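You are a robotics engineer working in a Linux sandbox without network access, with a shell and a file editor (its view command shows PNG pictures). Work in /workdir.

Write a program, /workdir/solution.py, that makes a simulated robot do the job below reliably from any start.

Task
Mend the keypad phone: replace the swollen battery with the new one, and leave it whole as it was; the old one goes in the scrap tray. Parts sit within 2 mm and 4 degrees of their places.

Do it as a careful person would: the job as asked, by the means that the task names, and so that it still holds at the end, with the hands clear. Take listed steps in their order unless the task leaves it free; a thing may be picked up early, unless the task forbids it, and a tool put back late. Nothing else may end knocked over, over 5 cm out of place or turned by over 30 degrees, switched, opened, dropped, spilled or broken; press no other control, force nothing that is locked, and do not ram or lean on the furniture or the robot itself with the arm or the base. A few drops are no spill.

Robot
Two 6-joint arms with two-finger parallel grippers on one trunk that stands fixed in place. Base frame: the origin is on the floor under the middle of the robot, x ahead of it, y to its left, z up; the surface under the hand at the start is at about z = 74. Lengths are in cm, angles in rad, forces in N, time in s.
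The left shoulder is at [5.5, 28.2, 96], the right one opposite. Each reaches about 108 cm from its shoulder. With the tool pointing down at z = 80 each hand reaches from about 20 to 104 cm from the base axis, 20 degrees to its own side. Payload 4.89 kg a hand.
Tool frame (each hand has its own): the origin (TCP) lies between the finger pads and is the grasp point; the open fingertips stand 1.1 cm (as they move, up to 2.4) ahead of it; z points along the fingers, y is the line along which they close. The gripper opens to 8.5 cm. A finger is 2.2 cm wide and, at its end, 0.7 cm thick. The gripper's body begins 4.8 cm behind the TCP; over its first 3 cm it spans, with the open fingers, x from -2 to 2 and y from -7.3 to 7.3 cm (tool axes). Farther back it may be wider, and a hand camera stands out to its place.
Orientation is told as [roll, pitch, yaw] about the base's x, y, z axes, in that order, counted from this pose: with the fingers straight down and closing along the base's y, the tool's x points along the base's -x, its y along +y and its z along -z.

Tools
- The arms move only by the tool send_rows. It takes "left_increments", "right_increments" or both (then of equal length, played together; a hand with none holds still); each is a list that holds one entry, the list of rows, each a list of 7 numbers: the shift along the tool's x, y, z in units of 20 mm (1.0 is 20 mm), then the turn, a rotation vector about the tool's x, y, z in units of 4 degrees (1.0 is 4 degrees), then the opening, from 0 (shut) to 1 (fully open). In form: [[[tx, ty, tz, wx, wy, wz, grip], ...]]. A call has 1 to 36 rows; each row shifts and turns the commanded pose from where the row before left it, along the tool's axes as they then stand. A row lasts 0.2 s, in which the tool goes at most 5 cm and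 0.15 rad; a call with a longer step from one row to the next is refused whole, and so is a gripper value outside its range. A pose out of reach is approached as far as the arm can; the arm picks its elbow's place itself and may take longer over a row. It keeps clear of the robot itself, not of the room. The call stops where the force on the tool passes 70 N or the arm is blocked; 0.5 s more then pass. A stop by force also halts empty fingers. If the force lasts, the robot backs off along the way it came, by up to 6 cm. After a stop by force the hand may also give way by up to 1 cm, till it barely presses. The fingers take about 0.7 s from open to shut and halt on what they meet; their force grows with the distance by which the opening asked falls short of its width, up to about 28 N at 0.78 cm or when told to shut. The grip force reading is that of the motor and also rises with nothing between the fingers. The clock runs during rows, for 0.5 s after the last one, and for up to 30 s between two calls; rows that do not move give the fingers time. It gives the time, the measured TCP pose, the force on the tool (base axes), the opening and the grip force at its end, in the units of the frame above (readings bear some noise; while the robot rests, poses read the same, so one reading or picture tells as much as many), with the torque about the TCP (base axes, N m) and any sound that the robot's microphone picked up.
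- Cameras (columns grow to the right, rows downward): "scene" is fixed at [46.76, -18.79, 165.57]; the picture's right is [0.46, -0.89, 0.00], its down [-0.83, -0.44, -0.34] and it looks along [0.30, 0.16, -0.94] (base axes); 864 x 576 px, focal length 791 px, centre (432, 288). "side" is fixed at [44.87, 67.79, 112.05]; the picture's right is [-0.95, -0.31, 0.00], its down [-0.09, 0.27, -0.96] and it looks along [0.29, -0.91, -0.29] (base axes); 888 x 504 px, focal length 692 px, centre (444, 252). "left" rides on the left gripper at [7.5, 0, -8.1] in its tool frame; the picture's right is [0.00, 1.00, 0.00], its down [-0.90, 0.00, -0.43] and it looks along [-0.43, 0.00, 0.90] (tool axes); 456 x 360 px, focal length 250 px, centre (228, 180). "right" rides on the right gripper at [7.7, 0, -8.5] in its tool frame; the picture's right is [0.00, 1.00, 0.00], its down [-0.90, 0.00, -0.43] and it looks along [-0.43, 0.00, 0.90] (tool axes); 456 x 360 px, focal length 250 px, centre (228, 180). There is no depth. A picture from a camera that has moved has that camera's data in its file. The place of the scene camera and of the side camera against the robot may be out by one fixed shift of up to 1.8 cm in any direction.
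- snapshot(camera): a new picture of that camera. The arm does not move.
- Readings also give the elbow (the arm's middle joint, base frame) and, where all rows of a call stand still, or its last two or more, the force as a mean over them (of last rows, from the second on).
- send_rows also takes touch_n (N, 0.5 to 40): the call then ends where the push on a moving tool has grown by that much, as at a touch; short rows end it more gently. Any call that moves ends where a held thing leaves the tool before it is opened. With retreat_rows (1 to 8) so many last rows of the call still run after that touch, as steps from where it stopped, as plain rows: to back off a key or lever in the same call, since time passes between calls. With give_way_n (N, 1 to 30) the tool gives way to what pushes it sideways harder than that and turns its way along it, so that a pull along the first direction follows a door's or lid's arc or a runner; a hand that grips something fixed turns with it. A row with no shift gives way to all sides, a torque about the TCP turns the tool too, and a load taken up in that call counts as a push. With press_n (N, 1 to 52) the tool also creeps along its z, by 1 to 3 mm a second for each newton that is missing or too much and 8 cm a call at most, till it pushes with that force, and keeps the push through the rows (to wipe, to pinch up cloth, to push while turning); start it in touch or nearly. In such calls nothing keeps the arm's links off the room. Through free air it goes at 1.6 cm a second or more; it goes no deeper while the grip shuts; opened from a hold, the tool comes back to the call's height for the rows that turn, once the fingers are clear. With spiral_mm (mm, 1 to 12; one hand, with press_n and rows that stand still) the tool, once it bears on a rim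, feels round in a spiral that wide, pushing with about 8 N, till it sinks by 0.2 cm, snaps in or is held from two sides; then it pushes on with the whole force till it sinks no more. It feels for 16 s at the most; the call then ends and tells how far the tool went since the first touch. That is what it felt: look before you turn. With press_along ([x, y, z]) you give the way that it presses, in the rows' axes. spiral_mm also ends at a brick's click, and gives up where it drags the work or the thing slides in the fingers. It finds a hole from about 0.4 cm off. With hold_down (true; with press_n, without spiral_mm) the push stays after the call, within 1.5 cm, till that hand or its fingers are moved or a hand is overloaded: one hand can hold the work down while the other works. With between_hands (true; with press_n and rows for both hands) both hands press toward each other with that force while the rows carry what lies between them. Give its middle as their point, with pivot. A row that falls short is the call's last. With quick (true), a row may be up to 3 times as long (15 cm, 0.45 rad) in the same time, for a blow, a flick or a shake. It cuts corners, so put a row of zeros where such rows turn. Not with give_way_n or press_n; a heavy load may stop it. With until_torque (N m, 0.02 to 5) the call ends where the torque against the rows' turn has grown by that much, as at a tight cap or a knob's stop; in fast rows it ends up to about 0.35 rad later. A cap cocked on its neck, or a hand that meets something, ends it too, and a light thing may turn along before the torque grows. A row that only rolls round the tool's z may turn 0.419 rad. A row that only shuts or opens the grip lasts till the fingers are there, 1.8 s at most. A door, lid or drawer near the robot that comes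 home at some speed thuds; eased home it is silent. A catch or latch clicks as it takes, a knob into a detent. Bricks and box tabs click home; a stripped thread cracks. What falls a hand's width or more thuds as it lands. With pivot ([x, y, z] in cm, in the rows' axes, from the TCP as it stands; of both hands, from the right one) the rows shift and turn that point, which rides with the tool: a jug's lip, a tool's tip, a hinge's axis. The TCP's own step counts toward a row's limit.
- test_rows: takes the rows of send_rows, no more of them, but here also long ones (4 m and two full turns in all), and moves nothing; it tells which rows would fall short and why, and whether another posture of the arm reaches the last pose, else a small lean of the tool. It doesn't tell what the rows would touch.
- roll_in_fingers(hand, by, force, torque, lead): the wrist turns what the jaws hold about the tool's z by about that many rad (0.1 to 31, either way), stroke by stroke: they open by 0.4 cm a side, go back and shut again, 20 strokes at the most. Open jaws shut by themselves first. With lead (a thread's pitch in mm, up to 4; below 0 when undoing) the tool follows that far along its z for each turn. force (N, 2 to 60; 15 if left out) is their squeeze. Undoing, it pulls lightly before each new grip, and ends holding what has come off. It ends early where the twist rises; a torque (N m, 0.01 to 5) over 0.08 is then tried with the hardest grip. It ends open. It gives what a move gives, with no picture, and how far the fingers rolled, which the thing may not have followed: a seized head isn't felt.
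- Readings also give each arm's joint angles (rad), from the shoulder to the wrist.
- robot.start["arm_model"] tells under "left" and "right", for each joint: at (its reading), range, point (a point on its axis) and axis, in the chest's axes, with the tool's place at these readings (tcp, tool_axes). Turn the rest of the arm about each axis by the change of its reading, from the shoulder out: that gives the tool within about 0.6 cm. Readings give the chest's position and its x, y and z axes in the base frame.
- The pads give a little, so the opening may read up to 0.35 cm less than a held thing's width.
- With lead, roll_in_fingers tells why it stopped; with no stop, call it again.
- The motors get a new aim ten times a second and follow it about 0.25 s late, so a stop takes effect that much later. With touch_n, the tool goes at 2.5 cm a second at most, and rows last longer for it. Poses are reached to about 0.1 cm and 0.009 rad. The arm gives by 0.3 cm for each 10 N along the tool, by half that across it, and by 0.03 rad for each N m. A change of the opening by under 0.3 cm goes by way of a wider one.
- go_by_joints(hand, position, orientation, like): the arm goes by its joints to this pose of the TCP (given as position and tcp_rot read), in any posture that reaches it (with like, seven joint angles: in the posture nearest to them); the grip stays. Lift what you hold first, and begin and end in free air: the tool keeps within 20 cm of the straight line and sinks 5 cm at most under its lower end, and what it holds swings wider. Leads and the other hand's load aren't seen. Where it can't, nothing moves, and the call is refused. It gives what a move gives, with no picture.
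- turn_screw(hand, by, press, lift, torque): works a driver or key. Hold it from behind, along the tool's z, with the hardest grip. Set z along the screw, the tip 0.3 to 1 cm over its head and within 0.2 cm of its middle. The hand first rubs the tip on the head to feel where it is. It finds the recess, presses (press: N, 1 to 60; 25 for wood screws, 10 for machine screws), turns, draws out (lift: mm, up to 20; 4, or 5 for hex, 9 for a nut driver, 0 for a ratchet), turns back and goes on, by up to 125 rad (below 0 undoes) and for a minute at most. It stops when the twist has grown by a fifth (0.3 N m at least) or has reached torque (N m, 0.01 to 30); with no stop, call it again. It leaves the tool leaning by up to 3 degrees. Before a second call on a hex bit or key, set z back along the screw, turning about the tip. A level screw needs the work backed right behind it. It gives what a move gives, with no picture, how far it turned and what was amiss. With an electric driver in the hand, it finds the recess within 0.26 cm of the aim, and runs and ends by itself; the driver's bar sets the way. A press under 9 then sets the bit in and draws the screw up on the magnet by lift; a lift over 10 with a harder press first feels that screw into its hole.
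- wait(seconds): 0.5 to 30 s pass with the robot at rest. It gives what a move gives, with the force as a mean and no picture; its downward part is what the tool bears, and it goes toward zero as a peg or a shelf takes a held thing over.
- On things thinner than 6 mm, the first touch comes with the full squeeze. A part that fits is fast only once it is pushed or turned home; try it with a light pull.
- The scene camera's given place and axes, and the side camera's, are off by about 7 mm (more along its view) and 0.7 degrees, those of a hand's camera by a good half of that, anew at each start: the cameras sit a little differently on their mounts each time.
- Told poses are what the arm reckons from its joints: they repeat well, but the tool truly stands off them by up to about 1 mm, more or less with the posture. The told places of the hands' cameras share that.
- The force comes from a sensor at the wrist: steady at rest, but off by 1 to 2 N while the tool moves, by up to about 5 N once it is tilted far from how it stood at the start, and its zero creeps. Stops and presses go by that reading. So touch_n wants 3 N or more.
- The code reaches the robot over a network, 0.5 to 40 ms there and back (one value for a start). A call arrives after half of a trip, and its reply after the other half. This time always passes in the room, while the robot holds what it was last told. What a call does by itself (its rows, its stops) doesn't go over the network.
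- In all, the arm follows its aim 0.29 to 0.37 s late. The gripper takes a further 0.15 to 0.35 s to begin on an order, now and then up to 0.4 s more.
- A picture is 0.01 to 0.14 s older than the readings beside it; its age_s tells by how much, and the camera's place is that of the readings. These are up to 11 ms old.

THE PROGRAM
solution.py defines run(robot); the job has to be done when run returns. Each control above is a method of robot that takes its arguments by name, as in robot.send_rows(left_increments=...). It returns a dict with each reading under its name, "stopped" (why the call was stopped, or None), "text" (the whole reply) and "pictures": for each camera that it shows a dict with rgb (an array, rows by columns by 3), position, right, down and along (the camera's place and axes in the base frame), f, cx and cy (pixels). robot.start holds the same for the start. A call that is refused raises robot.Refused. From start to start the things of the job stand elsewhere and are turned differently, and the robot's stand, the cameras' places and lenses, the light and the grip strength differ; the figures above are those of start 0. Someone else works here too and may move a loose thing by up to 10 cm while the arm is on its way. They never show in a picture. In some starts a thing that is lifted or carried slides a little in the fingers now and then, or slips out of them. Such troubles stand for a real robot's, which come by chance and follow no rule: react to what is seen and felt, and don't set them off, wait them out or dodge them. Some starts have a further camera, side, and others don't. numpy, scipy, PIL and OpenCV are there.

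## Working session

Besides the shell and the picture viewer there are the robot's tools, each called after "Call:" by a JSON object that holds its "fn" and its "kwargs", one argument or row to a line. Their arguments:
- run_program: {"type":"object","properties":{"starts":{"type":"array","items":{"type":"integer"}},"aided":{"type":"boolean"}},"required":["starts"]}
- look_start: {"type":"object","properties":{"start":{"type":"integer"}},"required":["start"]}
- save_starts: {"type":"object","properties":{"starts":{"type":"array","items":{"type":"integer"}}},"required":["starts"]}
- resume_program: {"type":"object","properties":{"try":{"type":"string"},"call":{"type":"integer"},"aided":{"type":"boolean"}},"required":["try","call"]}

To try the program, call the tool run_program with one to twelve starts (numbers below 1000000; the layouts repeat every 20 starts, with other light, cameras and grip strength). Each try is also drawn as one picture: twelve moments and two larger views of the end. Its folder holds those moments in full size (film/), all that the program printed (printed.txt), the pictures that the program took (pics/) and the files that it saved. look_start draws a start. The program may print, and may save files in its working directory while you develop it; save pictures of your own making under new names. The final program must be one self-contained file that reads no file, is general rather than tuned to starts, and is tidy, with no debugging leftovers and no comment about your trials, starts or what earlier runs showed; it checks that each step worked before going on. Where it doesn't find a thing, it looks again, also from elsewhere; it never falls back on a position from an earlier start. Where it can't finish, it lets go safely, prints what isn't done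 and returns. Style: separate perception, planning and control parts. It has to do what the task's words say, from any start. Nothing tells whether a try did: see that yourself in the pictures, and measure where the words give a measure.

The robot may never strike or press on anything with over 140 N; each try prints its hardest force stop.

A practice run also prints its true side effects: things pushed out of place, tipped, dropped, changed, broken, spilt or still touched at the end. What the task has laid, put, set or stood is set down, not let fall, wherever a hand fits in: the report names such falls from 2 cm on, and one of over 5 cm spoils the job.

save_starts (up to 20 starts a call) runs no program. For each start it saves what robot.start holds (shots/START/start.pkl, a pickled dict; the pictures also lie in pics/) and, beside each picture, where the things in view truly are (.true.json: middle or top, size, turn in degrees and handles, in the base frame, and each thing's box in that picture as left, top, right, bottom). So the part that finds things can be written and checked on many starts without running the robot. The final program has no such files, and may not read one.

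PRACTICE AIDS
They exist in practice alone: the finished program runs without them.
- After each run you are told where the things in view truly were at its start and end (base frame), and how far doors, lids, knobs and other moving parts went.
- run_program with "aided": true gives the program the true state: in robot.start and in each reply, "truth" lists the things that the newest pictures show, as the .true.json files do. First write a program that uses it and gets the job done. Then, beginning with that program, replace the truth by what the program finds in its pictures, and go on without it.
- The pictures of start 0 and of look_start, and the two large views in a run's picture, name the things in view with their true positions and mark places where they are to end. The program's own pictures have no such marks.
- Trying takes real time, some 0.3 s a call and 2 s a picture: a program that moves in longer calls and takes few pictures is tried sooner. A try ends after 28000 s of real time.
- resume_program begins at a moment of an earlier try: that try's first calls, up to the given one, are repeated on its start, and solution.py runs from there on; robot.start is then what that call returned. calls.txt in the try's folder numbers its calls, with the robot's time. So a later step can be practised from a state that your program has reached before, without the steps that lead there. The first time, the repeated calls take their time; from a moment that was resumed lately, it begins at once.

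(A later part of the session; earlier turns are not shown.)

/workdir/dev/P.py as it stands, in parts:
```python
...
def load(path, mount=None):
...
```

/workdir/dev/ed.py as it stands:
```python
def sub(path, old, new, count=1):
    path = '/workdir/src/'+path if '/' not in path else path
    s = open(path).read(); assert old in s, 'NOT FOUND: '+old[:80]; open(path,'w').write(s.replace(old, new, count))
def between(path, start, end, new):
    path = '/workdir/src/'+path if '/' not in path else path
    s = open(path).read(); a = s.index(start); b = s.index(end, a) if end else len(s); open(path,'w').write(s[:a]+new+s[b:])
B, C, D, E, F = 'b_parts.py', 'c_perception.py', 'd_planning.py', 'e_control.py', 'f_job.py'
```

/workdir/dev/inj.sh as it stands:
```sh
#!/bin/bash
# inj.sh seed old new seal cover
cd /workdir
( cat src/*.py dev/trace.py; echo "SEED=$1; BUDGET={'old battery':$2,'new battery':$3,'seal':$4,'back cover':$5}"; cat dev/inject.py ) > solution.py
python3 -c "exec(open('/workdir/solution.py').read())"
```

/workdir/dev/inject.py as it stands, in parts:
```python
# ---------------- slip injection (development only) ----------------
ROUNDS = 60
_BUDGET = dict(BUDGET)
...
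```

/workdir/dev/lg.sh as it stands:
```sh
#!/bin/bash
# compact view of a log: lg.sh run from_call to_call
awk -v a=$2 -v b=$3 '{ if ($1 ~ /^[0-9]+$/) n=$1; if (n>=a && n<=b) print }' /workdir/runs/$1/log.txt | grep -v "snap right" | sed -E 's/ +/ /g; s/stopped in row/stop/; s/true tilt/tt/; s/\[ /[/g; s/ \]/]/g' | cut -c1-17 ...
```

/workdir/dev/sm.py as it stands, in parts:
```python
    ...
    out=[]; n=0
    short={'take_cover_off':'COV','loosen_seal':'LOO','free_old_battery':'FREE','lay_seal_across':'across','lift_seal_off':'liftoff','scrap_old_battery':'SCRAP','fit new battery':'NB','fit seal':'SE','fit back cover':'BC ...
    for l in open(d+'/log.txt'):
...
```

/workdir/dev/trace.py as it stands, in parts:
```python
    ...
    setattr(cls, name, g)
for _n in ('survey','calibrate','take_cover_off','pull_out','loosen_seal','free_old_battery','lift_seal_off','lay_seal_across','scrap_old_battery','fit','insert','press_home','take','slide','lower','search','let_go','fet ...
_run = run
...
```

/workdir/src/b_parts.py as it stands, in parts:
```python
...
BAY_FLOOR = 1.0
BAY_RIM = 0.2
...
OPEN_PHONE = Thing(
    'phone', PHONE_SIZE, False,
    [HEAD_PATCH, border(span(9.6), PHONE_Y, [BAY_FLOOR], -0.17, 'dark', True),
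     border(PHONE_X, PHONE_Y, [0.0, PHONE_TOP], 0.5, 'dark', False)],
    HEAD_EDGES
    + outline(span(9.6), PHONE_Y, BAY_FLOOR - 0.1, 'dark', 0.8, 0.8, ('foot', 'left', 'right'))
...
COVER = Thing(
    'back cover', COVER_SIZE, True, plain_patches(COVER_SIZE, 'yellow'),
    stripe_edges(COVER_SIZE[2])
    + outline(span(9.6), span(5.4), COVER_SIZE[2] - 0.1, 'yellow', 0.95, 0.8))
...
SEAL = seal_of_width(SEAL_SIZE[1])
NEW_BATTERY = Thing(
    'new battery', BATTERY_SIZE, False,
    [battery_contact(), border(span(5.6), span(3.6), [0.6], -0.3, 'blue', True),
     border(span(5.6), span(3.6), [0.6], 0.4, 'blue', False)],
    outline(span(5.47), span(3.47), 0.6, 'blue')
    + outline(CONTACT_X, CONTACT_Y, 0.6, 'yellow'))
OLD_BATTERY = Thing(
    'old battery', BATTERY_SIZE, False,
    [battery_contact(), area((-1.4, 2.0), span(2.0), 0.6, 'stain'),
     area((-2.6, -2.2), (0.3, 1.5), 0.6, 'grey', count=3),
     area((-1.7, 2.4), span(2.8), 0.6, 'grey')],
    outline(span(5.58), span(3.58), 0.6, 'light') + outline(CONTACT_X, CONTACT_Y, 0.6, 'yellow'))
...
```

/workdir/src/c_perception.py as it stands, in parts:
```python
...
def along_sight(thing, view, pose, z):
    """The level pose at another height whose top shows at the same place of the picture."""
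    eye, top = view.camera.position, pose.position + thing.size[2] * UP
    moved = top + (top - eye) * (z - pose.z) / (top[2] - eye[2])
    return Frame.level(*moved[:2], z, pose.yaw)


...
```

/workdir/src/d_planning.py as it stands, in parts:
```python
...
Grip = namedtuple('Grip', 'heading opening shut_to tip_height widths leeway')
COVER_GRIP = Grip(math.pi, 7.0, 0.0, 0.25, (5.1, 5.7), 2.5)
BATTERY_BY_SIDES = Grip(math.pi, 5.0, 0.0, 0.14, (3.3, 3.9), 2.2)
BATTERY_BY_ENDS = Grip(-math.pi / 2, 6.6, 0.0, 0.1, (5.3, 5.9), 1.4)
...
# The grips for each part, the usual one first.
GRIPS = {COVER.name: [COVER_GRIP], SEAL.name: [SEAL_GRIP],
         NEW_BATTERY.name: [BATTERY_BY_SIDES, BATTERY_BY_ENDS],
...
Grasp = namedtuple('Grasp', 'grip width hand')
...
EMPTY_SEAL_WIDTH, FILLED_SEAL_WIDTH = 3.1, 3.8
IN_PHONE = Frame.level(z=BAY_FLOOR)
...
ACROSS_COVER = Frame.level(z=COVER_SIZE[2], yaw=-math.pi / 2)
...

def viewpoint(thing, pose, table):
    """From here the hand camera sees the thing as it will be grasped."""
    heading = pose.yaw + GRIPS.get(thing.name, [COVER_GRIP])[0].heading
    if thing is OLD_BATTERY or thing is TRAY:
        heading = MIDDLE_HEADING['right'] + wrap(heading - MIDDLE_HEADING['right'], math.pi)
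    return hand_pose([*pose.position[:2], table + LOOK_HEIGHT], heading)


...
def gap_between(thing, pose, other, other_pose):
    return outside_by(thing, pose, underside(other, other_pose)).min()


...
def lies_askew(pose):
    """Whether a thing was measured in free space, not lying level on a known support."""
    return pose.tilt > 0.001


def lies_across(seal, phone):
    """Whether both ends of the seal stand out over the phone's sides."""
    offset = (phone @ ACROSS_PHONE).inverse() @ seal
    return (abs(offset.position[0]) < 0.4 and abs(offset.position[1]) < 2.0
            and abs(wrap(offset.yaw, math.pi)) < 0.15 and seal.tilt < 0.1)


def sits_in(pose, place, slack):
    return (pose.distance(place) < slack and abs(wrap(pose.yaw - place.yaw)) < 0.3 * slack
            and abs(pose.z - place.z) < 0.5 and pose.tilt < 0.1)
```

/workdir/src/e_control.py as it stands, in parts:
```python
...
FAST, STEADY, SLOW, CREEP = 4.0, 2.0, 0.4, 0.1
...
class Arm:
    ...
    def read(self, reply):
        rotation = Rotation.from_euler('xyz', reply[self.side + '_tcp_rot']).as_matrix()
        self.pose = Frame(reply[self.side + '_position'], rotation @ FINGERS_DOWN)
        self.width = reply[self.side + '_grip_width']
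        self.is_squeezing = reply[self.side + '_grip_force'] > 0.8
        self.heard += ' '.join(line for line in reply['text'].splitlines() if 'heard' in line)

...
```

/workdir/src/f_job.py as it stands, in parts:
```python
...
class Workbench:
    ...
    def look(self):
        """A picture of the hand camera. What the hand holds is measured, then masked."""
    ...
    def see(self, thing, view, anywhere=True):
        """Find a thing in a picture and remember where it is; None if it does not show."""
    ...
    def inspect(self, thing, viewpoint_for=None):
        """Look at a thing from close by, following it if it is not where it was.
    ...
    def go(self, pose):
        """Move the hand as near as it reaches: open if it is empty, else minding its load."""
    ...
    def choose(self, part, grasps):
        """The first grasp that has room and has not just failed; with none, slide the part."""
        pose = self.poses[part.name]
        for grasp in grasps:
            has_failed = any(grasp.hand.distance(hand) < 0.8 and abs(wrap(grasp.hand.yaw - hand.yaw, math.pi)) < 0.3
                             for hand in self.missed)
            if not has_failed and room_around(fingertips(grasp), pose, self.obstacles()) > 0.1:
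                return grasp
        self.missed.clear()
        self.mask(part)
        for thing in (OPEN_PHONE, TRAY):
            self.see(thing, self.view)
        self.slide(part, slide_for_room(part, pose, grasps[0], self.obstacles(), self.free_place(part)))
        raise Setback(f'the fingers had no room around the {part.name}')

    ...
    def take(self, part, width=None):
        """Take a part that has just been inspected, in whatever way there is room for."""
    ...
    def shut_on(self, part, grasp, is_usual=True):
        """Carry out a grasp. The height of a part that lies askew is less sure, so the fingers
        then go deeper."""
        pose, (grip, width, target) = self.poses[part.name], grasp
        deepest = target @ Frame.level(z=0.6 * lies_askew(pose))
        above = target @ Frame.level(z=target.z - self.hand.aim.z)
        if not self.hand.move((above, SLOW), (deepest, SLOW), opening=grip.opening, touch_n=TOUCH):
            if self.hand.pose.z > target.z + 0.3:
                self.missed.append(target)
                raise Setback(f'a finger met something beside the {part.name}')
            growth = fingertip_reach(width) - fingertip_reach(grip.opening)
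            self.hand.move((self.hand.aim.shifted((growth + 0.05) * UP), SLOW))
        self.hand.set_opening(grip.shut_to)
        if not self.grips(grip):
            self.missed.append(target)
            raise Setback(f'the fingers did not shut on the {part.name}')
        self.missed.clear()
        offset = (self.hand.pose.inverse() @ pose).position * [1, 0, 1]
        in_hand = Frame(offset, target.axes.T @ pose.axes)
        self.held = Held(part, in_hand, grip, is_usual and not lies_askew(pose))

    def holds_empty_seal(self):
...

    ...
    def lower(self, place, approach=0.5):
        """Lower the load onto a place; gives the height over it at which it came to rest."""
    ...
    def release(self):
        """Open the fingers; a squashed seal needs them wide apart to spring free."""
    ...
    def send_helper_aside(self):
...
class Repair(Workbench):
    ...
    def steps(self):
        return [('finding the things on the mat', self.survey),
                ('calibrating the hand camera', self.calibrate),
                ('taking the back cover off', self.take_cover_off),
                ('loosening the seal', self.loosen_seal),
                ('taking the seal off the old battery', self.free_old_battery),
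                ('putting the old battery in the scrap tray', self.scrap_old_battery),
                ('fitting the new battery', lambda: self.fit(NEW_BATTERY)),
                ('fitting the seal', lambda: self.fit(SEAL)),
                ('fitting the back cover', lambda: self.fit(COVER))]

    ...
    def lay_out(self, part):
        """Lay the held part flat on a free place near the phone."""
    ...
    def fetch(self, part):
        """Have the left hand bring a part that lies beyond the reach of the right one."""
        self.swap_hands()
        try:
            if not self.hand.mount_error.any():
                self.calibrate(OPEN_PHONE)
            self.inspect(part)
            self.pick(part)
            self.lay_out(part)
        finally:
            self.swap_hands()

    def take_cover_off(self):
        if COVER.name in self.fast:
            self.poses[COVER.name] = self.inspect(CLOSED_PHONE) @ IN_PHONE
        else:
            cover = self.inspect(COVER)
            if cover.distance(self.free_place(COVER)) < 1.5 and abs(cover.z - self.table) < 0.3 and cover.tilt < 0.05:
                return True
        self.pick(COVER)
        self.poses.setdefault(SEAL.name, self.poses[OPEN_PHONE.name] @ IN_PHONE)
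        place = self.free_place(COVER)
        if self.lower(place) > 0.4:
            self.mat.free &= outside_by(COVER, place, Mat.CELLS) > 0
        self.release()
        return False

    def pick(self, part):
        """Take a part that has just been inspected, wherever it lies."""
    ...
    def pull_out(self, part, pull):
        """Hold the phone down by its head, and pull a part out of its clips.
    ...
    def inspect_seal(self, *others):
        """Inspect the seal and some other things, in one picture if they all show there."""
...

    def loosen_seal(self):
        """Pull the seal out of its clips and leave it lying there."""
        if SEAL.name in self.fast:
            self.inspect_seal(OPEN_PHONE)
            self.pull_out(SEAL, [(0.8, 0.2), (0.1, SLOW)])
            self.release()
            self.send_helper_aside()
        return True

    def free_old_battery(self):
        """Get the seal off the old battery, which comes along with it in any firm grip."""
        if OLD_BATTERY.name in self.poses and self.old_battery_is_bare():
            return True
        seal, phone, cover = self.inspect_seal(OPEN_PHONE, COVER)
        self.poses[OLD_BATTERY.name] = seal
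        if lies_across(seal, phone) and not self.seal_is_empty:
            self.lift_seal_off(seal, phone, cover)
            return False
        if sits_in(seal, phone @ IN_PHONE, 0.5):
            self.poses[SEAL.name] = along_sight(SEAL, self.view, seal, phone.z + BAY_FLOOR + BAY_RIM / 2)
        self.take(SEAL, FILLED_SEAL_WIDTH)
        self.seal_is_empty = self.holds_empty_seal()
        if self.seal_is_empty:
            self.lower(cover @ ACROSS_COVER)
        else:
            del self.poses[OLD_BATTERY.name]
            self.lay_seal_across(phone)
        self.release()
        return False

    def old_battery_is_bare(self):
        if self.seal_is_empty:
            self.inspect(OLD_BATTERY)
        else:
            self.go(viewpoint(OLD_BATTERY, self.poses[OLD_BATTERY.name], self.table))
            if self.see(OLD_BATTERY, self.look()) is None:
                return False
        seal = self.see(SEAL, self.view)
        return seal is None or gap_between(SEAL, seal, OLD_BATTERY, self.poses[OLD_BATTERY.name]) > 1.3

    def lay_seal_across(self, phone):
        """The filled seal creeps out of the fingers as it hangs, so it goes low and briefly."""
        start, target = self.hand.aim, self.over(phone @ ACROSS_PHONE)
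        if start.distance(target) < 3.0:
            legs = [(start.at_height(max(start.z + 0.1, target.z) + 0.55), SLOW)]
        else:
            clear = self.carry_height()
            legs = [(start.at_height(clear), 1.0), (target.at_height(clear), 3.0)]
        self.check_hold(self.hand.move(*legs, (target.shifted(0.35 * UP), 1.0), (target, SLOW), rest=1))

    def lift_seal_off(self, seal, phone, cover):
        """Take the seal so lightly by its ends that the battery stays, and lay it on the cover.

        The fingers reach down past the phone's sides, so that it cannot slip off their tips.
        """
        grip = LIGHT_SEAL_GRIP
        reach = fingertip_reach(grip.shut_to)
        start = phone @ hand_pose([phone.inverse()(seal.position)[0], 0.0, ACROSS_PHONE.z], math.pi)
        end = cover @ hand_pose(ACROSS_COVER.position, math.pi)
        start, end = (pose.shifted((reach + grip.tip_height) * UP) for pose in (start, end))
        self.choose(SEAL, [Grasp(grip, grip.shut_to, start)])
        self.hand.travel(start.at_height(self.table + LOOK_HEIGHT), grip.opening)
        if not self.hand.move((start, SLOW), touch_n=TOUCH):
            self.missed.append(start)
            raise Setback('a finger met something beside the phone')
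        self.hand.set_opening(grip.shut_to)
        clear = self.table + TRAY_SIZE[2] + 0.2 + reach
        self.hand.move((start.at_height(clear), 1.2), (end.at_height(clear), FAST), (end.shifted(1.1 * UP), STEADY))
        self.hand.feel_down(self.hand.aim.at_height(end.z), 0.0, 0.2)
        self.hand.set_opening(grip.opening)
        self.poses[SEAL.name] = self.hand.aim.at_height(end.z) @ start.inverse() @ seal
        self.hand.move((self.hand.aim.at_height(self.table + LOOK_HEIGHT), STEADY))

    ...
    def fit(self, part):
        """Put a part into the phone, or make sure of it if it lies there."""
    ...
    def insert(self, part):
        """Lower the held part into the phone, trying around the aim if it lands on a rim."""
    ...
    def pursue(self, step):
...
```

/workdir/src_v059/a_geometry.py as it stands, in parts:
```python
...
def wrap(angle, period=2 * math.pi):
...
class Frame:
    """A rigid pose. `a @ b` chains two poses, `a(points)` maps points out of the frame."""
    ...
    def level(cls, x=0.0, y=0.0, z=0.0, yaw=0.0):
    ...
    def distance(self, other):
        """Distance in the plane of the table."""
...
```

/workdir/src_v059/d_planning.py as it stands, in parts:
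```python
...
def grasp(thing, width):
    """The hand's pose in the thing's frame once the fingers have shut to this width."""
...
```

```bash
cd /workdir && python3 dev/sm.py 067 | cut -c1-900; dev/lg.sh 067_start7 88 175 | cut -c1-165
```

```text
067_start3 COV <pop> [@28 INJECT back cover f=0.20] COV 0.16 COV LOO <pop> FREE across FREE liftoff FREE SCRAP -0.00 SCRAP NB !left@92 NB layout 0.28 NB 0.09 NB SE [@122 INJECT seal f=0.87] SE layout -0.11 SE [@139 INJECT seal f=0.12] SE [@147 INJECT seal f=0.79] SE layout 0.04 SE 0.56 SE press <snap> SE BC [@181 INJECT back cover f=0.51] BC slide [@190 had no room around back cover.] !left@191 BC [@196 INJECT back cover f=0.82] BC <snap> 0.05 BC
067_start7 COV <pop> [@28 INJECT back cover f=0.14] COV 0.33 COV LOO <pop> FREE across FREE liftoff FREE SCRAP 0.00 SCRAP NB fetch layout -0.00 NB 0.01 NB SE [@133 INJECT seal f=0.63] SE layout 0.14 SE [@149 INJECT seal f=0.78] SE layout !left@157 [@158 hand was stopped while it carried seal.] SE layout 1.47 SE layout 0.93 SE [@182 INJECT seal f=0.08] SE layout 0.87 SE layout 0.89 SE layout 0.86 SE layout 0.94 SE layout 0.87 SE layout 0.94 SE layout 0.86 SE layout 0.88 SE layout 0.83 SE layout 0.78 SE 0.89 SE layout 1.67 SE layout 2.59 SE layout 1.79 SE layout 1.74 SE layout 2.67 SE layout 2.19 SE layout 2.55 SE layout 2.71 SE layout 1.90 SE layout 1.87 SE !STOP@360 [@360 did not shut on seal.] SE slide [@367 had no room around seal.] SE layout 0.83 SE layout 0.77 SE layout 0.69 SE 0.85 SE layout 2.83 SE layout 2.91 SE [@422 did not shut on seal.] SE slide [@430 had no room around seal.]
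067_start10 COV <pop> [@32 INJECT back cover f=0.62] COV slide [@41 had no room around back cover.] !left@42 COV [@47 INJECT back cover f=0.10] COV 0.04 COV LOO <pop> FREE across FREE liftoff FREE SCRAP -0.00 SCRAP NB 0.15 NB SE [@125 INJECT seal f=0.43] SE layout [@134 INJECT seal f=0.50] SE layout -0.01 SE [@151 INJECT seal f=0.28] SE !left@158 layout 0.15 SE 0.63 SE press <snap> SE BC [@184 INJECT back cover f=0.72] BC slide [@193 had no room around back cover.] BC <snap> 0.04 BC
067_start14 COV <pop> [@28 INJECT back cover f=0.38] COV 0.01 COV LOO <pop> FREE across FREE liftoff !left@70 FREE liftoff FREE SCRAP -0.01 SCRAP NB 0.07 NB SE [@115 INJECT seal f=0.44] SE layout 0.41 SE SE [@139 INJECT seal f=0.88] SE layout 0.22 SE !left@155 SE SE search 0.64 SE press <snap> SE BC [@193 INJECT back cover f=0.33] BC slide [@202 had no room around back cover.] !left@203 BC [@208 INJECT back cover f=0.38] BC slide [@217 had no room around back cover.] BC slide [@226 had no room around back cover.] BC slide [@235 had no room around back cover.] BC slide [@244 had no room around back cover.] BC slide [@253 had no room around back cover.] BC slide [@262 had no room around back cover.] BC slide [@271 had no room around back cover.] BC slide [@280 had no room around back cover.] BC slide [@289 had no room around back cover.] BC slide [@298 had no room around back cover.] BC sl
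 88 [149.8] r n=1 p=[70.83 4.21 77.32] F=[-0.2 0. 1.] w=5.6 gf=22.2 
 89 [153.7] r n=12 p=[79.22 -11.58 79.04] F=[0.3 -0.7 0.2] w=5.6 gf=21.8 
 find scrap tray: [77.56 -12.05 74.06] yaw 0.2 tilt 0.0 ERR [0.05 0.06 0.06] +0.2 tt 0 q=[1.0]
lower
 91 [154.8] r n=2 p=[77.6 -12.02 79.] F=[0.6 -0.8 -0.2] w=5.6 gf=22.2 
 92 [157.9] r n=15 touch_n p=[77.55 -12.01 76.52] F=[0.3 -1. 0.7] w=5.6 gf=21.8 stop 13 TOUCH
 -> lower 1.3426399846139248e-05 
 93 [159.1] r n=1 p=[77.55 -12.01 76.52] F=[-0.4 -0.2 0.4] w=6.6 gf=0.1 
 94 [160.3] r n=3 p=[77.55 -12.02 80.98] F=[0.1 -0.3 -0.4] w=6.6 gf=0.0 
scrap_old_battery
 95 [161.3] r n=2 p=[77.55 -12.01 81.09] F=[-0.5 -0.7 0.3] w=8.53 gf=0.0 
 find old battery: [77.68 -12.09 74.46] yaw 90.8 tilt 0.0 ERR [0.01 -0.08 0.06] +0.8 tt 0 q=[1.0]
 find scrap tray: [77.51 -12.03 74.06] yaw 0.3 tilt 0.0 ERR [0.03 0.01 0.06] +0.3 tt 0 q=[1.0]
fit new battery
 97 [164.9] r n=10 p=[71.76 19.43 81.18] F=[-0.6 -0.7 0.1] w=8.53 gf=0.1 
 find new battery: [72.99 20.36 75.36] yaw -107.8 tilt 0.0 ERR [0.04 0. 0.06] +0.2 tt 0 q=[0.91, 0.91, 0.91, 0.91, 0.91]
fetch new battery
let_go
 99 [170.3] r n=19 p=[50.05 -41.99 101.95] F=[-0.2 -0.9 -0.3] w=8.53 gf=0.1 
calibrate phone
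 100 [174.2] l n=16 p=[70.71 4.27 80.94] F=[-0.7 0. -0.8] w=8.53 gf=0.0 
 101 snap left
 find phone: [70.45 4.06 74.06] yaw -113.1 tilt 0.0 ERR [0.31 -0.09 0.06] -0.1 tt 0 q=[0.56, 0.56, 0.56, 0.56, 0.56, 0.56, 0.56, 0.56, 0.56, 0.56, 1.0]
 102 [176.1] l n=4 p=[65.14 9.6 84.07] F=[0.1 -0.6 -0.5] w=8.53 gf=0.0 
 103 snap left
 104 [180.3] l n=18 p=[71.32 5.86 85.01] F=[-0.6 0.1 -1.3] w=8.53 gf=0.0 
 105 snap left
 106 [182.8] l n=9 p=[70.84 5.02 82.14] F=[-0.1 0.5 -0.8] w=8.53 gf=0.1 
 107 snap left
 CAL [1.0, 1.0, 1.0, 1.0] [-0.13 0.11 -0.28 -0.32 0.21 -0.16]
 108 [185.8] l n=11 p=[73.07 20.36 81.12] F=[-0.5 -0.6 -1.1] w=8.53 gf=0.1 
 109 snap left
 find new battery: [72.9 20.37 75.36] yaw -108.2 tilt 0.0 ERR [0.06 -0.09 0.06] -0.2 tt 0 q=[0.91, 0.91, 0.91, 0.91, 0.91]
take new battery
 110 [188.6] l n=10 touch_n p=[72.84 20.33 77.82] F=[0.1 0. -0.4] w=5.04 gf=0.0 
 111 [190.4] l n=1 p=[72.89 20.34 77.84] F=[-0.1 0.3 -0.8] w=3.6 gf=21.6 
lay_out new battery
lower
 112 [193.3] l n=11 p=[61.98 9.46 79.48] F=[0.1 -0.1 -1.] w=3.6 gf=21.7 
 113 [196.8] l n=17 touch_n p=[62.01 9.46 76.54] F=[-0.1 -0.3 0.1] w=3.6 gf=21.5 stop 15 TOUCH
 -> lower -4.9782452705926517e-05 
 114 [198.0] l n=1 p=[62.01 9.46 76.54] F=[0.2 -0.5 -0.4] w=5.0 gf=0.1 
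 115 [199.2] l n=3 p=[61.98 9.46 81.1] F=[-0.5 0.5 -1.1] w=5.0 gf=0.1 
let_go
 116 [202.6] l n=14 p=[45.1 52.13 101.9] F=[-0.1 -0.6 -0.9] w=5.0 gf=0.1 
fit new battery
 117 [206.4] r n=16 p=[61.95 9.51 81.22] F=[0.4 -0.5 0.1] w=8.53 gf=0.1 
 find new battery: [62.08 9.47 74.06] yaw -112.6 tilt 0.0 ERR [-0. 0.08 0.06] +0.4 tt 0 q=[0.9, 0.9, 0.9, 0.9, 0.9]
take new battery
 119 [209.7] r n=13 touch_n p=[62.08 9.52 76.61] F=[-0.2 -0.2 0.2] w=5.0 gf=0.1 
 120 [211.6] r n=1 p=[62.08 9.53 76.64] F=[-0.1 -0.5 0.5] w=3.6 gf=21.5 
insert new battery
 121 [214.2] r n=10 p=[72.15 8.05 79.6] F=[-0.5 -0.3 0.2] w=3.6 gf=21.5 
 held[-0.02 0. 0.] new battery: [72.14 8.03 77.02] yaw -112.4 tilt 0.3 ERR [-0.04 0.02 0.12] +0.6 tt 0 q=[0.88, 0.88, 0.88, 0.88, 0.88]
 find phone: [70.72 4.25 74.06] yaw -112.6 tilt 0.0 ERR [0.03 0.08 0.06] +0.4 tt 0 q=[1.0]
lower
 123 [215.8] r n=4 p=[70.72 4.36 79.66] F=[-0.1 0.1 -0.3] w=3.6 gf=21.7 
 124 [219.4] r n=17 touch_n p=[70.69 4.32 77.65] F=[0. 0. 0.4] w=3.6 gf=21.4 stop 15 TOUCH
 -> lower 0.010196876498113738 
 125 [220.6] r n=1 p=[70.69 4.32 77.65] F=[0.1 -0.3 0.3] w=5.0 gf=0.0 
 126 [221.6] r n=2 p=[70.73 4.25 81.02] F=[0.1 -0.1 -0.1] w=5.0 gf=0.0 
fit new battery
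 127 [223.2] r n=2 p=[70.7 4.34 81.04] F=[-0.5 -0.6 -0.1] w=8.53 gf=0.2 
 find new battery: [70.71 4.29 75.06] yaw -112.9 tilt 0.0 ERR [0. 0.01 0.06] +0.1 tt 0 q=[0.93, 0.93, 0.93, 0.93, 0.93]
 find phone: [70.73 4.28 74.06] yaw -112.7 tilt 0.0 ERR [-0.01 0.09 0.06] +0.3 tt 0 q=[1.0]
fit seal
 129 [226.6] r n=13 p=[61.2 -15.27 81.] F=[0.1 -0.2 0.2] w=8.53 gf=0.1 
 find seal: [61.2 -15.28 75.11] yaw 157.0 tilt 0.0 ERR [-0.09 -0.06 0.11] -0.0 tt 0 q=[0.81, 1.0, 0.81, 0.81, 0.81]
take seal
 131 [229.4] r n=10 touch_n p=[61.3 -15.3 77.63] F=[-0.2 -1. 0.8] w=5.52 gf=0.0 
 132 [230.6] r n=1 p=[61.29 -15.3 77.7] F=[-0.4 -0.1 2.6] w=3.12 gf=2.5 
insert seal
 133 [233.6] r n=12 p=[68.27 -0.31 79.54] F=[-0.3 -0.6 0.3] w=3.12 gf=2.3 
## INJECT seal f=0.63
 134 [235.0] r n=1 p=[68.27 -0.32 79.55] F=[-0.6 -0.7 0.9] w=8.53 gf=0.1 
 135 [236.4] r n=1 p=[68.27 -0.32 79.55] F=[-0.2 -0.4 0.6] w=2.96 gf=0.0 
## Trying again: the seal slipped from the fingers.
let_go
 136 [237.2] r n=1 p=[68.28 -0.36 81.06] F=[0.3 -0.3 0.] w=2.96 gf=0.1 
fit seal
 137 [238.8] r n=2 p=[68.17 -0.4 81.08] F=[-0.3 -0.2 0.5] w=8.53 gf=0.0 
 find seal: [68.11 -0.46 75.06] yaw -141.8 tilt 16.0 ERR [-0.04 -0.02 1.06] +0.2 tt 15 q=[0.5, 0.5, 0.5, 0.5, 0.5, 0.5, 0.5, 0.51, 0.5, 0.5, 1.0]
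 find phone: [70.7 4.28 74.06] yaw -112.6 tilt 0.0 ERR [0.01 0.05 0.06] +0.4 tt 0 q=[0.99]
take seal
 139 [242.8] r n=16 touch_n p=[67.93 -0.98 76.92] F=[-0.4 0. 0.6] w=5.52 gf=0.1 
 140 [244.3] r n=1 p=[67.88 -0.85 77.23] F=[-3.1 1.7 5.5] w=3.2 gf=4.4 
lay_out seal
lower
 141 [247.3] r n=12 p=[60.97 8.56 81.13] F=[0.1 -0.8 0.2] w=3.12 gf=1.9 
 142 [251.1] r n=21 touch_n p=[61.01 8.61 76.41] F=[-0.6 -0.6 1.3] w=3.12 gf=1.8 stop 16 TOUCH
 -> lower 0.14413510292189358 
 143 [252.7] r n=1 p=[61.03 8.58 76.4] F=[0.2 -0.9 0.3] w=8.53 gf=0.1 
 144 [253.9] r n=3 p=[60.99 8.65 81.1] F=[-0.5 -0.6 0.] w=8.53 gf=0.0 
fit seal
 145 [254.9] r n=2 p=[60.93 8.5 81.1] F=[-0.6 -0.5 -0.3] w=8.53 gf=0.0 
 find seal: [61.06 8.64 74.06] yaw -112.7 tilt 0.0 ERR [0.07 -0.02 0.06] +0.3 tt 0 q=[0.94, 0.94, 0.94, 0.94, 0.94]
take seal
 147 [258.3] r n=13 touch_n p=[61.05 8.67 76.51] F=[0.2 -0.3 1.] w=5.52 gf=0.1 
 148 [259.7] r n=1 p=[61.05 8.68 76.55] F=[-0.5 -0.5 2.3] w=3.16 gf=2.1 
insert seal
 149 [262.3] r n=10 p=[70.26 3.11 79.44] F=[-0.5 -0.4 0.1] w=3.16 gf=2.3 
## INJECT seal f=0.78
 150 [263.7] r n=1 p=[70.25 3.11 79.44] F=[-0.4 -0.3 0.2] w=8.53 gf=0.0 
 151 [265.3] r n=1 p=[70.25 3.12 79.44] F=[-0.4 -0.8 -0.2] w=3.04 gf=0.0 
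## Trying again: the seal slipped from the fingers.
let_go
 152 [266.1] r n=1 p=[70.23 3.09 81.06] F=[-0.3 -0.1 -0.2] w=3.04 gf=0.1 
fit seal
 153 [267.7] r n=2 p=[70.23 3.1 81.05] F=[0.1 -0.2 0.1] w=8.53 gf=0.0 
 find seal: [70.33 3.12 75.63] yaw -122.0 tilt 5.0 ERR [-0.03 0.01 0.33] -0.0 tt 5 q=[0.5, 0.5, 0.5, 0.42, 0.5, 0.5, 0.5, 0.5, 0.5, 0.5, 0.49, 0.5, 0.49, 0.49, 0.49,
take seal
 155 [270.7] r n=10 touch_n p=[70.15 3.07 77.6] F=[-0.5 -0.4 0.6] w=5.48 gf=0.1 
 156 [272.1] r n=1 p=[70.2 3.13 77.99] F=[-1.7 -0.1 8.6] w=3.2 gf=4.7 
lay_out seal
lower
 157 [273.3] r n=11 p=[70.15 3.04 78.68] F=[-0.5 -0.9 0.2] w=3.12 gf=2.2 stop 4 the held thing left the tool; the commanded pose is now the measured one
 158 [274.1] r n=1 p=[70.16 3.05 78.73] F=[-0.1 -0.4 -0.1] w=3.12 gf=2.5 
## Trying again: the hand was stopped while it carried the seal.
let_go
 159 [275.5] r n=11 touch_n p=[70.16 3.06 78.06] F=[-0.6 -0.9 1.1] w=3.12 gf=2.0 stop 4 TOUCH
 160 [277.1] r n=1 p=[70.16 3.06 78.06] F=[0.1 -0.4 0.5] w=8.53 gf=0.1 
 161 [278.1] r n=2 p=[70.14 3.07 80.99] F=[-0.2 -0.1 -0.1] w=8.53 gf=0.0 
fit seal
 162 [279.1] r n=2 p=[70.25 2.95 81.1] F=[-0.1 -0.9 0.3] w=8.53 gf=0.1 
 find seal: [70.26 2.86 75.68] yaw -122.1 tilt 8.8 ERR [0.14 0.04 0.38] -0.1 tt 5 q=[0.57, 0.56, 0.58, 0.57, 0.57, 0.38, 0.38, 0.5, 0.5, 0.5, 0.57, 0.56, 0.58, 0.57,
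take seal
 164 [282.4] r n=12 touch_n p=[70.08 2.75 77.56] F=[0. -0.5 0.7] w=5.52 gf=0.0 
 165 [284.6] r n=1 p=[70.08 2.74 77.69] F=[-0.5 -0.6 2.9] w=3.88 gf=17.0 
lay_out seal
lower
 166 [287.2] r n=10 p=[61. 8.54 80.53] F=[-0.3 -0.5 -0.7] w=3.64 gf=12.0 
 167 [289.7] r n=20 touch_n p=[61.07 8.56 77.54] F=[-0.7 -0.7 -0.4] w=3.6 gf=12.8 stop 10 TOUCH
 -> lower 1.4689892240890998 
 168 [290.9] r n=1 p=[61.07 8.56 77.55] F=[-0.5 -0.7 -0.1] w=5.55 gf=0.0 
 169 [291.9] r n=2 p=[61.04 8.55 81.09] F=[-0.3 -0.2 0.2] w=5.55 gf=0.0 
fit seal
 170 [293.5] r n=2 p=[61.04 8.55 81.1] F=[-0.3 -0.1 0.3] w=8.53 gf=0.1 
 find seal: [61.18 8.75 74.33] yaw -111.7 tilt 7.1 ERR [0.05 0. 0.33] +0.3 tt 6 q=[0.69, 0.69, 0.74, 0.69, 0.69, 0.74, 0.69, 0.74, 0.74, 0.74, 1.0]
take seal
 172 [297.3] r n=15 touch_n p=[61.01 8.53 76.3] F=[-0.5 -1.2 0.4] w=5.52 gf=0.0 
 173 [299.3] r n=1 p=[61.08 8.54 76.49] F=[0.8 -0.7 3.4] w=3.88 gf=17.3 
lay_out seal
lower
 174 [301.4] r n=7 p=[60.99 8.4 80.54] F=[-0.1 -0.5 -0.4] w=3.76 gf=14.2 
 175 [304.1] r n=20 touch_n p=[61.06 8.54 77.15] F=[0. -0.2 0.2] w=3.88 gf=17.6 stop 11 TOUCH
 -> lower 0.926569107521928 
```

```bash
cd /workdir && dev/lg.sh 067_start14 192 236 | cut -c1-165; python3 - <<'E'
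import pickle, cv2, numpy as np, glob
ims=[]
for r,n in (('067_start14',198),('067_start14',213),('067_start14',222),('067_start7',154),('067_start7',171),('067_start3',186)):
    f=sorted(glob.glob(f'runs/{r}/s*.pkl')); f=[x for x in f if int(x[-7:-4])>=n-1][0]
    ims.append(pickle.load(open(f,'rb'))['pic']['rgb'])
im=np.vstack([np.hstack(ims[:3]),np.hstack(ims[3:])])
cv2.imwrite('/tmp/m.png',im[...,::-1])
E
```

```text
 192 [338.5] r n=1 p=[66.21 5.85 76.35] F=[-0.8 0.5 0.6] w=5.4 gf=24.5 
insert back cover
 193 [340.8] r n=8 p=[72.25 2.72 79.31] F=[-1.4 -0.1 0.2] w=5.4 gf=25.0 
## INJECT back cover f=0.33
 194 [342.0] r n=1 p=[72.25 2.73 79.32] F=[-1.1 0.2 0.7] w=6.24 gf=0.0 
 195 [343.7] r n=1 p=[72.25 2.73 79.32] F=[-1.6 0. -0.3] w=0.0 gf=20.1 
## Trying again: the back cover slipped from the fingers.
let_go
 196 [344.6] r n=1 p=[72.26 2.71 81.05] F=[-1.3 -0.1 -1.1] w=0.0 gf=20.2 
fit back cover
 197 [345.6] r n=2 p=[72.26 2.71 81.07] F=[-1. 0.3 -0.7] w=8.48 gf=0.0 
 find back cover: [71.2 2.83 74.] yaw -124.2 tilt 0.0 ERR [0.01 0.12 -0.] -0.2 tt 0 q=[1.0]
take back cover
 find phone: [77.42 1.04 74.] yaw -127.3 tilt 0.0 ERR [-0. 0.08 -0.] -0.3 tt 0 q=[1.0]
 find scrap tray: None (true [77.5, -12.0, 75.2] -90.0 t0) q=[0.0, 0.0, 0.0, 0.0, 0.0, 0.0, 0.0, 0.0, 0.0, 0.0, 0.0]
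slide back cover
 199 [348.1] r n=2 p=[71.18 2.82 80.98] F=[-0.2 0.5 -0.2] w=0.36 gf=0.1 
 200 [352.6] r n=27 touch_n p=[71.23 2.82 77.47] F=[-1.6 0.2 0.1] w=0.08 gf=1.4 stop 20 TOUCH
 201 [354.4] r n=2 p=[71.24 2.84 77.43] F=[-2.2 0. 3.3] w=0.0 gf=0.2 
 202 [357.1] r n=7 touch_n p=[68.93 3.77 77.43] F=[1. -0.8 4.3] w=0.0 gf=14.5 
## Trying again: the fingers had no room around the back cover.
let_go
 203 [358.1] r n=2 p=[68.91 3.76 78.33] F=[-1.6 0. -0.1] w=0.2 gf=0.1 stop 2 the held thing left the tool; the commanded pose is now the measured one
fit back cover
 204 [359.8] r n=5 p=[69.34 3.62 81.07] F=[-0.8 0.1 -0.2] w=8.52 gf=0.0 
 find back cover: [69.65 3.55 74.] yaw -123.8 tilt 0.0 ERR [0.01 0.07 -0.] +0.2 tt 0 q=[1.0]
take back cover
 206 [363.2] r n=13 touch_n p=[69.59 3.58 76.22] F=[-1. 0. 0.6] w=7.04 gf=0.0 
 207 [365.1] r n=1 p=[69.59 3.57 76.22] F=[-1.1 0.1 0.6] w=5.4 gf=25.0 
insert back cover
 208 [367.0] r n=6 p=[73.04 3.58 79.17] F=[-1.7 0. -0.3] w=5.4 gf=24.7 
## INJECT back cover f=0.38
 209 [368.5] r n=1 p=[73.03 3.59 79.17] F=[-1.1 0. -0.1] w=6.2 gf=0.1 
 210 [369.9] r n=1 p=[73.04 3.59 79.18] F=[-1.3 -0.2 -0.4] w=0.0 gf=20.2 
## Trying again: the back cover slipped from the fingers.
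let_go
 211 [370.8] r n=1 p=[73.02 3.56 80.97] F=[-0.3 -0.2 -1.7] w=0.0 gf=20.0 
fit back cover
 212 [372.5] r n=2 p=[73.03 3.56 80.99] F=[-0.6 -0.1 -1.1] w=8.52 gf=0.1 
 find back cover: [73.21 3.43 74.61] yaw -126.6 tilt 11.3 ERR [-0.07 0.21 0.61] +0.4 tt 11 q=[0.49, 0.39, 0.42, 0.48, 0.39, 0.42, 0.99]
 find phone: None (true [78.2, 2.2, 75.0] -127.0 t0) q=[0.6, 0.55, 0.54, 0.91]
take back cover
 find phone: [77.44 1.05 74.] yaw -127.3 tilt 0.0 ERR [-0.02 0.08 -0.] -0.3 tt 0 q=[1.0]
 find scrap tray: None (true [77.5, -12.0, 75.2] -90.0 t0) q=[0.0, 0.0, 0.0, 0.0, 0.0, 0.0, 0.0, 0.0, 0.0, 0.0, 0.0, 0.0, 0.0, 0.0, 0.0, 0.0, 0.0]
slide back cover
 214 [375.0] r n=2 p=[73.03 3.56 80.99] F=[-0.7 -0.4 -1.3] w=0.2 gf=0.1 
 215 [379.1] r n=25 touch_n p=[73.06 3.56 78.17] F=[-0.6 0.7 1.5] w=0.2 gf=0.0 stop 18 TOUCH
 216 [380.2] r n=2 p=[73.07 3.56 78.13] F=[-1.3 0.1 3.7] w=0.2 gf=0.0 
 217 [382.7] r n=9 touch_n p=[69.83 4.82 77.99] F=[-0.8 0. -0.9] w=0.2 gf=0.1 
## Trying again: the fingers had no room around the back cover.
let_go
 218 [383.7] r n=2 p=[69.76 4.79 80.94] F=[-1. 0. -1.] w=0.2 gf=0.1 
fit back cover
 219 [385.4] r n=2 p=[70.62 4.54 81.] F=[-1. 0.8 -0.8] w=8.52 gf=0.0 
 find back cover: [73.22 3.41 74.6] yaw -126.9 tilt 13.4 ERR [-0.06 0.23 0.6] +0.1 tt 13 q=[0.0, 0.53, 0.46, 0.46, 1.0]
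 221 [386.8] r n=2 p=[73.22 3.4 80.95] F=[-1.5 0.5 -1.4] w=8.52 gf=0.1 
 find back cover: [73.23 3.45 74.59] yaw -126.7 tilt 13.3 ERR [-0.1 0.21 0.59] +0.3 tt 13 q=[1.0]
 find phone: None (true [78.2, 2.2, 75.0] -127.0 t0) q=[0.5, 0.47, 0.46, 0.91]
take back cover
 find phone: [77.43 1.07 74.] yaw -127.3 tilt 0.0 ERR [-0.04 0.07 -0.] -0.3 tt 0 q=[1.0]
 find scrap tray: None (true [77.5, -12.0, 75.2] -90.0 t0) q=[0.0, 0.0, 0.0, 0.0, 0.0, 0.0, 0.0, 0.0, 0.0, 0.0, 0.0, 0.0, 0.0, 0.0, 0.0, 0.0, 0.0]
slide back cover
 223 [389.8] r n=2 p=[73.03 3.61 81.01] F=[-0.6 -0.3 -0.2] w=0.28 gf=0.1 
 224 [393.7] r n=25 touch_n p=[73.06 3.6 78.19] F=[-1.3 0.4 1.3] w=0.28 gf=0.0 stop 17 TOUCH
 225 [394.8] r n=2 p=[73.07 3.6 78.15] F=[-1.4 0.2 3.3] w=0.24 gf=0.1 
 226 [396.9] r n=7 touch_n p=[70.74 4.56 78.01] F=[-0.1 0.3 -0.9] w=0.28 gf=0.1 
## Trying again: the fingers had no room around the back cover.
let_go
 227 [397.9] r n=2 p=[70.74 4.55 80.95] F=[-1.3 -0.1 -1.5] w=0.28 gf=0.0 
fit back cover
 228 [399.6] r n=2 p=[71.38 4.22 80.99] F=[-1.6 -0.2 -0.5] w=8.52 gf=0.1 
 find back cover: [73.24 3.44 74.61] yaw -126.8 tilt 13.6 ERR [-0.1 0.22 0.61] +0.2 tt 13 q=[0.0, 0.52, 0.45, 0.44, 1.0]
 230 [401.0] r n=2 p=[73.18 3.44 81.] F=[-1.6 -0.1 -1.3] w=8.52 gf=0.1 
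 find back cover: [73.22 3.43 74.59] yaw -126.7 tilt 13.4 ERR [-0.07 0.22 0.59] +0.3 tt 13 q=[1.0]
 find phone: None (true [78.2, 2.2, 75.0] -127.0 t0) q=[0.5, 0.46, 0.45, 0.91]
take back cover
 find phone: [77.42 1.04 74.] yaw -127.3 tilt 0.0 ERR [-0.01 0.08 -0.] -0.3 tt 0 q=[1.0]
 find scrap tray: None (true [77.5, -12.0, 75.2] -90.0 t0) q=[0.0, 0.0, 0.0, 0.0, 0.0, 0.0, 0.0, 0.0, 0.0, 0.0, 0.0, 0.0, 0.0, 0.0, 0.0, 0.0, 0.0]
slide back cover
 232 [404.0] r n=2 p=[72.99 3.55 80.98] F=[-1.2 0. -1.1] w=0.24 gf=0.0 
 233 [407.9] r n=25 touch_n p=[73.02 3.55 78.21] F=[-1.1 -0.7 1.4] w=0.24 gf=0.0 stop 17 TOUCH
 234 [409.0] r n=2 p=[73.03 3.55 78.18] F=[-1.6 -0.9 3.5] w=0.24 gf=0.1 
 235 [411.1] r n=7 touch_n p=[70.7 4.5 77.96] F=[-0.7 -0.4 -0.8] w=0.24 gf=0.0 
## Trying again: the fingers had no room around the back cover.
let_go
 236 [412.1] r n=2 p=[70.61 4.54 81.01] F=[-0.4 -0.1 -1.4] w=0.24 gf=0.1 
fit back cover
```

View /tmp/m.png

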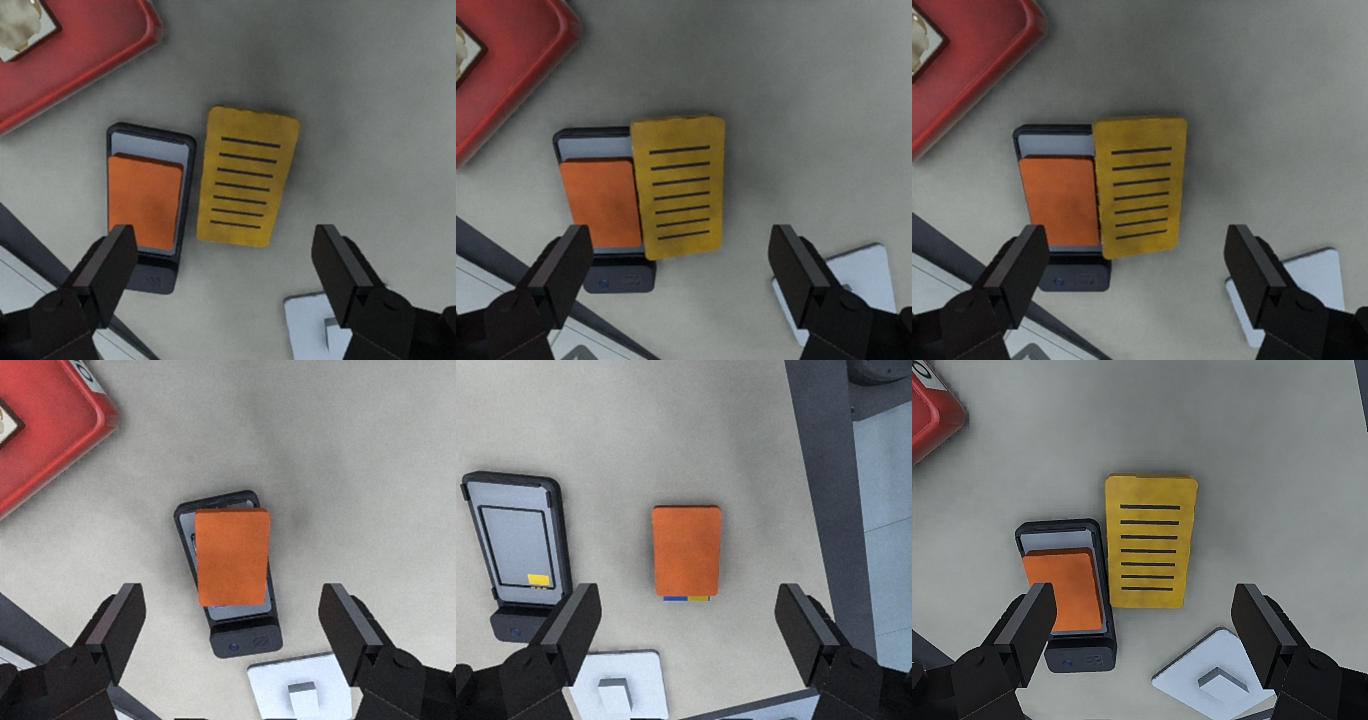

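```bash
cd /workdir && python3 - <<'E'
exec(open('dev/ed.py').read())
sub(D,"BATTERY_BY_SIDES = Grip(","SHALLOW_COVER_GRIP = COVER_GRIP._replace(tip_height=0.65)\nBATTERY_BY_SIDES = Grip(")
sub(D,"GRIPS = {COVER.name: [COVER_GRIP], SEAL","GRIPS = {COVER.name: [COVER_GRIP, SHALLOW_COVER_GRIP], SEAL")
sub(F,'''        """Carry out a grasp. The height of a part that lies askew is less sure, so the fingers
        then go deeper."""
        pose, (grip, width, target) = self.poses[part.name], grasp
        deepest = target @ Frame.level(z=0.6 * lies_askew(pose))
''','''        """Carry out a grasp. The height of a part that lies askew is less sure, so the fingers
        then go deeper; not so for the seal, which would catch what lies under it."""
        pose, (grip, width, target) = self.poses[part.name], grasp
        deepest = target @ Frame.level(z=0.6 * (lies_askew(pose) and part is not SEAL))
''')
sub(F,"('taking the seal off the old battery', self.free_old_battery),","('taking the seal off the old battery', lambda: self.free_battery(OLD_BATTERY)),")
between(F,"    def loosen_seal(self):","    def lay_seal_across(",'''    def loosen_seal(self):
        """Pull the seal out of its clips and leave it lying there."""
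        seal, phone = self.inspect_seal(OPEN_PHONE)
        if SEAL.name in self.fast or sits_in(seal, phone @ IN_PHONE, 0.5):
            self.pull_out(SEAL, [(0.8, 0.2), (0.1, SLOW)])
            self.release()
            self.send_helper_aside()
        return True

    def free_battery(self, battery):
        """Get the seal off a battery, which comes along with it in any firm grip."""
        if battery.name in self.poses and self.is_bare(battery):
            return True
        seal, phone, cover = self.inspect_seal(OPEN_PHONE, COVER)
        self.poses[battery.name] = seal
        if lies_across(seal, phone) and not self.seal_is_empty:
            self.lift_seal_off(seal, phone, cover)
            return False
        if sits_in(seal, phone @ IN_PHONE, 0.5):
            self.poses[SEAL.name] = along_sight(SEAL, self.view, seal, phone.z + BAY_FLOOR + BAY_RIM / 2)
        self.take(SEAL, FILLED_SEAL_WIDTH)
        self.seal_is_empty = self.holds_empty_seal()
        if self.seal_is_empty:
            self.lower(cover @ ACROSS_COVER)
        else:
            del self.poses[battery.name]
            self.lay_seal_across(phone)
        self.release()
        return False

    def is_bare(self, battery):
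        if self.seal_is_empty:
            self.inspect(battery)
        else:
            self.go(viewpoint(battery, self.poses[battery.name], self.table))
            if self.see(battery, self.look()) is None:
                return False
        seal = self.see(SEAL, self.view)
        return seal is None or gap_between(SEAL, seal, battery, self.poses[battery.name]) > 1.3

''')
sub(F,'''        self.pick(part)
        if self.held.is_square:
            self.insert(part)
        else:
            self.lay_out(part)
        return False
''','''        self.pick(part)
        if part is SEAL and not self.holds_empty_seal():
            self.release()
            self.uncover_new_battery()
        elif self.held.is_square:
            self.insert(part)
            return False
        else:
            self.lay_out(part)
        if part is SEAL:
            self.pursue(lambda: self.fit(NEW_BATTERY))
        return False

    def uncover_new_battery(self):
        """The seal has caught the new battery; they are parted like the old one and the seal."""
        del self.poses[NEW_BATTERY.name]
        self.seal_is_empty = False
        self.pursue(self.loosen_seal)
        self.pursue(lambda: self.free_battery(NEW_BATTERY))
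''')
E
sed -i "s/'free_old_battery'/'free_battery','uncover_new_battery'/" dev/trace.py; sed -i "s/'free_old_battery':'FREE'/'free_battery':'FREE','uncover_new':'UNCOVER'/" dev/sm.py
sed -i 's/ROUNDS = 60/ROUNDS = 30/' dev/inject.py; dev/inj.sh 2 0 0 3 3; grep -n "OLD_BATTERY" src/*.py | cut -c1-150
```

```text
src/b_parts.py:124:OLD_BATTERY = Thing(
src/b_parts.py:140:LOOSE_PARTS = (COVER.name, SEAL.name, NEW_BATTERY.name, OLD_BATTERY.name)
src/c_perception.py:317:    if free.quality < max(0.65 if thing is OLD_BATTERY else 0.75, level.quality + 0.1):
src/d_planning.py:22:         OLD_BATTERY.name: [BATTERY_BY_ENDS, BATTERY_BY_SIDES]}
src/d_planning.py:85:    if thing is OLD_BATTERY or thing is TRAY:
src/f_job.py:48:            pose = None if thing is OLD_BATTERY else find_held(thing, view, self.hand.pose @ in_hand)
src/f_job.py:297:                ('taking the seal off the old battery', lambda: self.free_battery(OLD_BATTERY)),
src/f_job.py:498:        battery = self.inspect(OLD_BATTERY)
src/f_job.py:500:            self.mask(OLD_BATTERY)
src/f_job.py:502:            if tray and outside_by(TRAY, tray, battery(body_corners(OLD_BATTERY))).max() < 0:
src/f_job.py:504:        self.take(OLD_BATTERY)
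```

```bash
cd /workdir && python3 - <<'E'
exec(open('dev/ed.py').read())
sub(F,'''            has_failed = any(grasp.hand.distance(hand) < 0.8 and abs(wrap(grasp.hand.yaw - hand.yaw, math.pi)) < 0.3
                             for hand in self.missed)
''','''            has_failed = any(is_alike(grasp, other) for other in self.missed)
''')
sub(F,"self.missed.append(target)","self.missed.append(grasp)",2)
sub(F,"        self.choose(SEAL, [Grasp(grip, grip.shut_to, start)])\n","        grasp = self.choose(SEAL, [Grasp(grip, grip.shut_to, start)])\n")
sub(F,"self.missed.append(start)","self.missed.append(grasp)")
sub(D,"def viewpoint(thing, pose, table):",'''def is_alike(grasp, other):
    return (grasp.grip is other.grip and grasp.hand.distance(other.hand) < 0.8
            and abs(wrap(grasp.hand.yaw - other.hand.yaw, math.pi)) < 0.3)


def viewpoint(thing, pose, table):''')
E
dev/inj.sh 2 0 0 3 3
```

```text
(no output)
```

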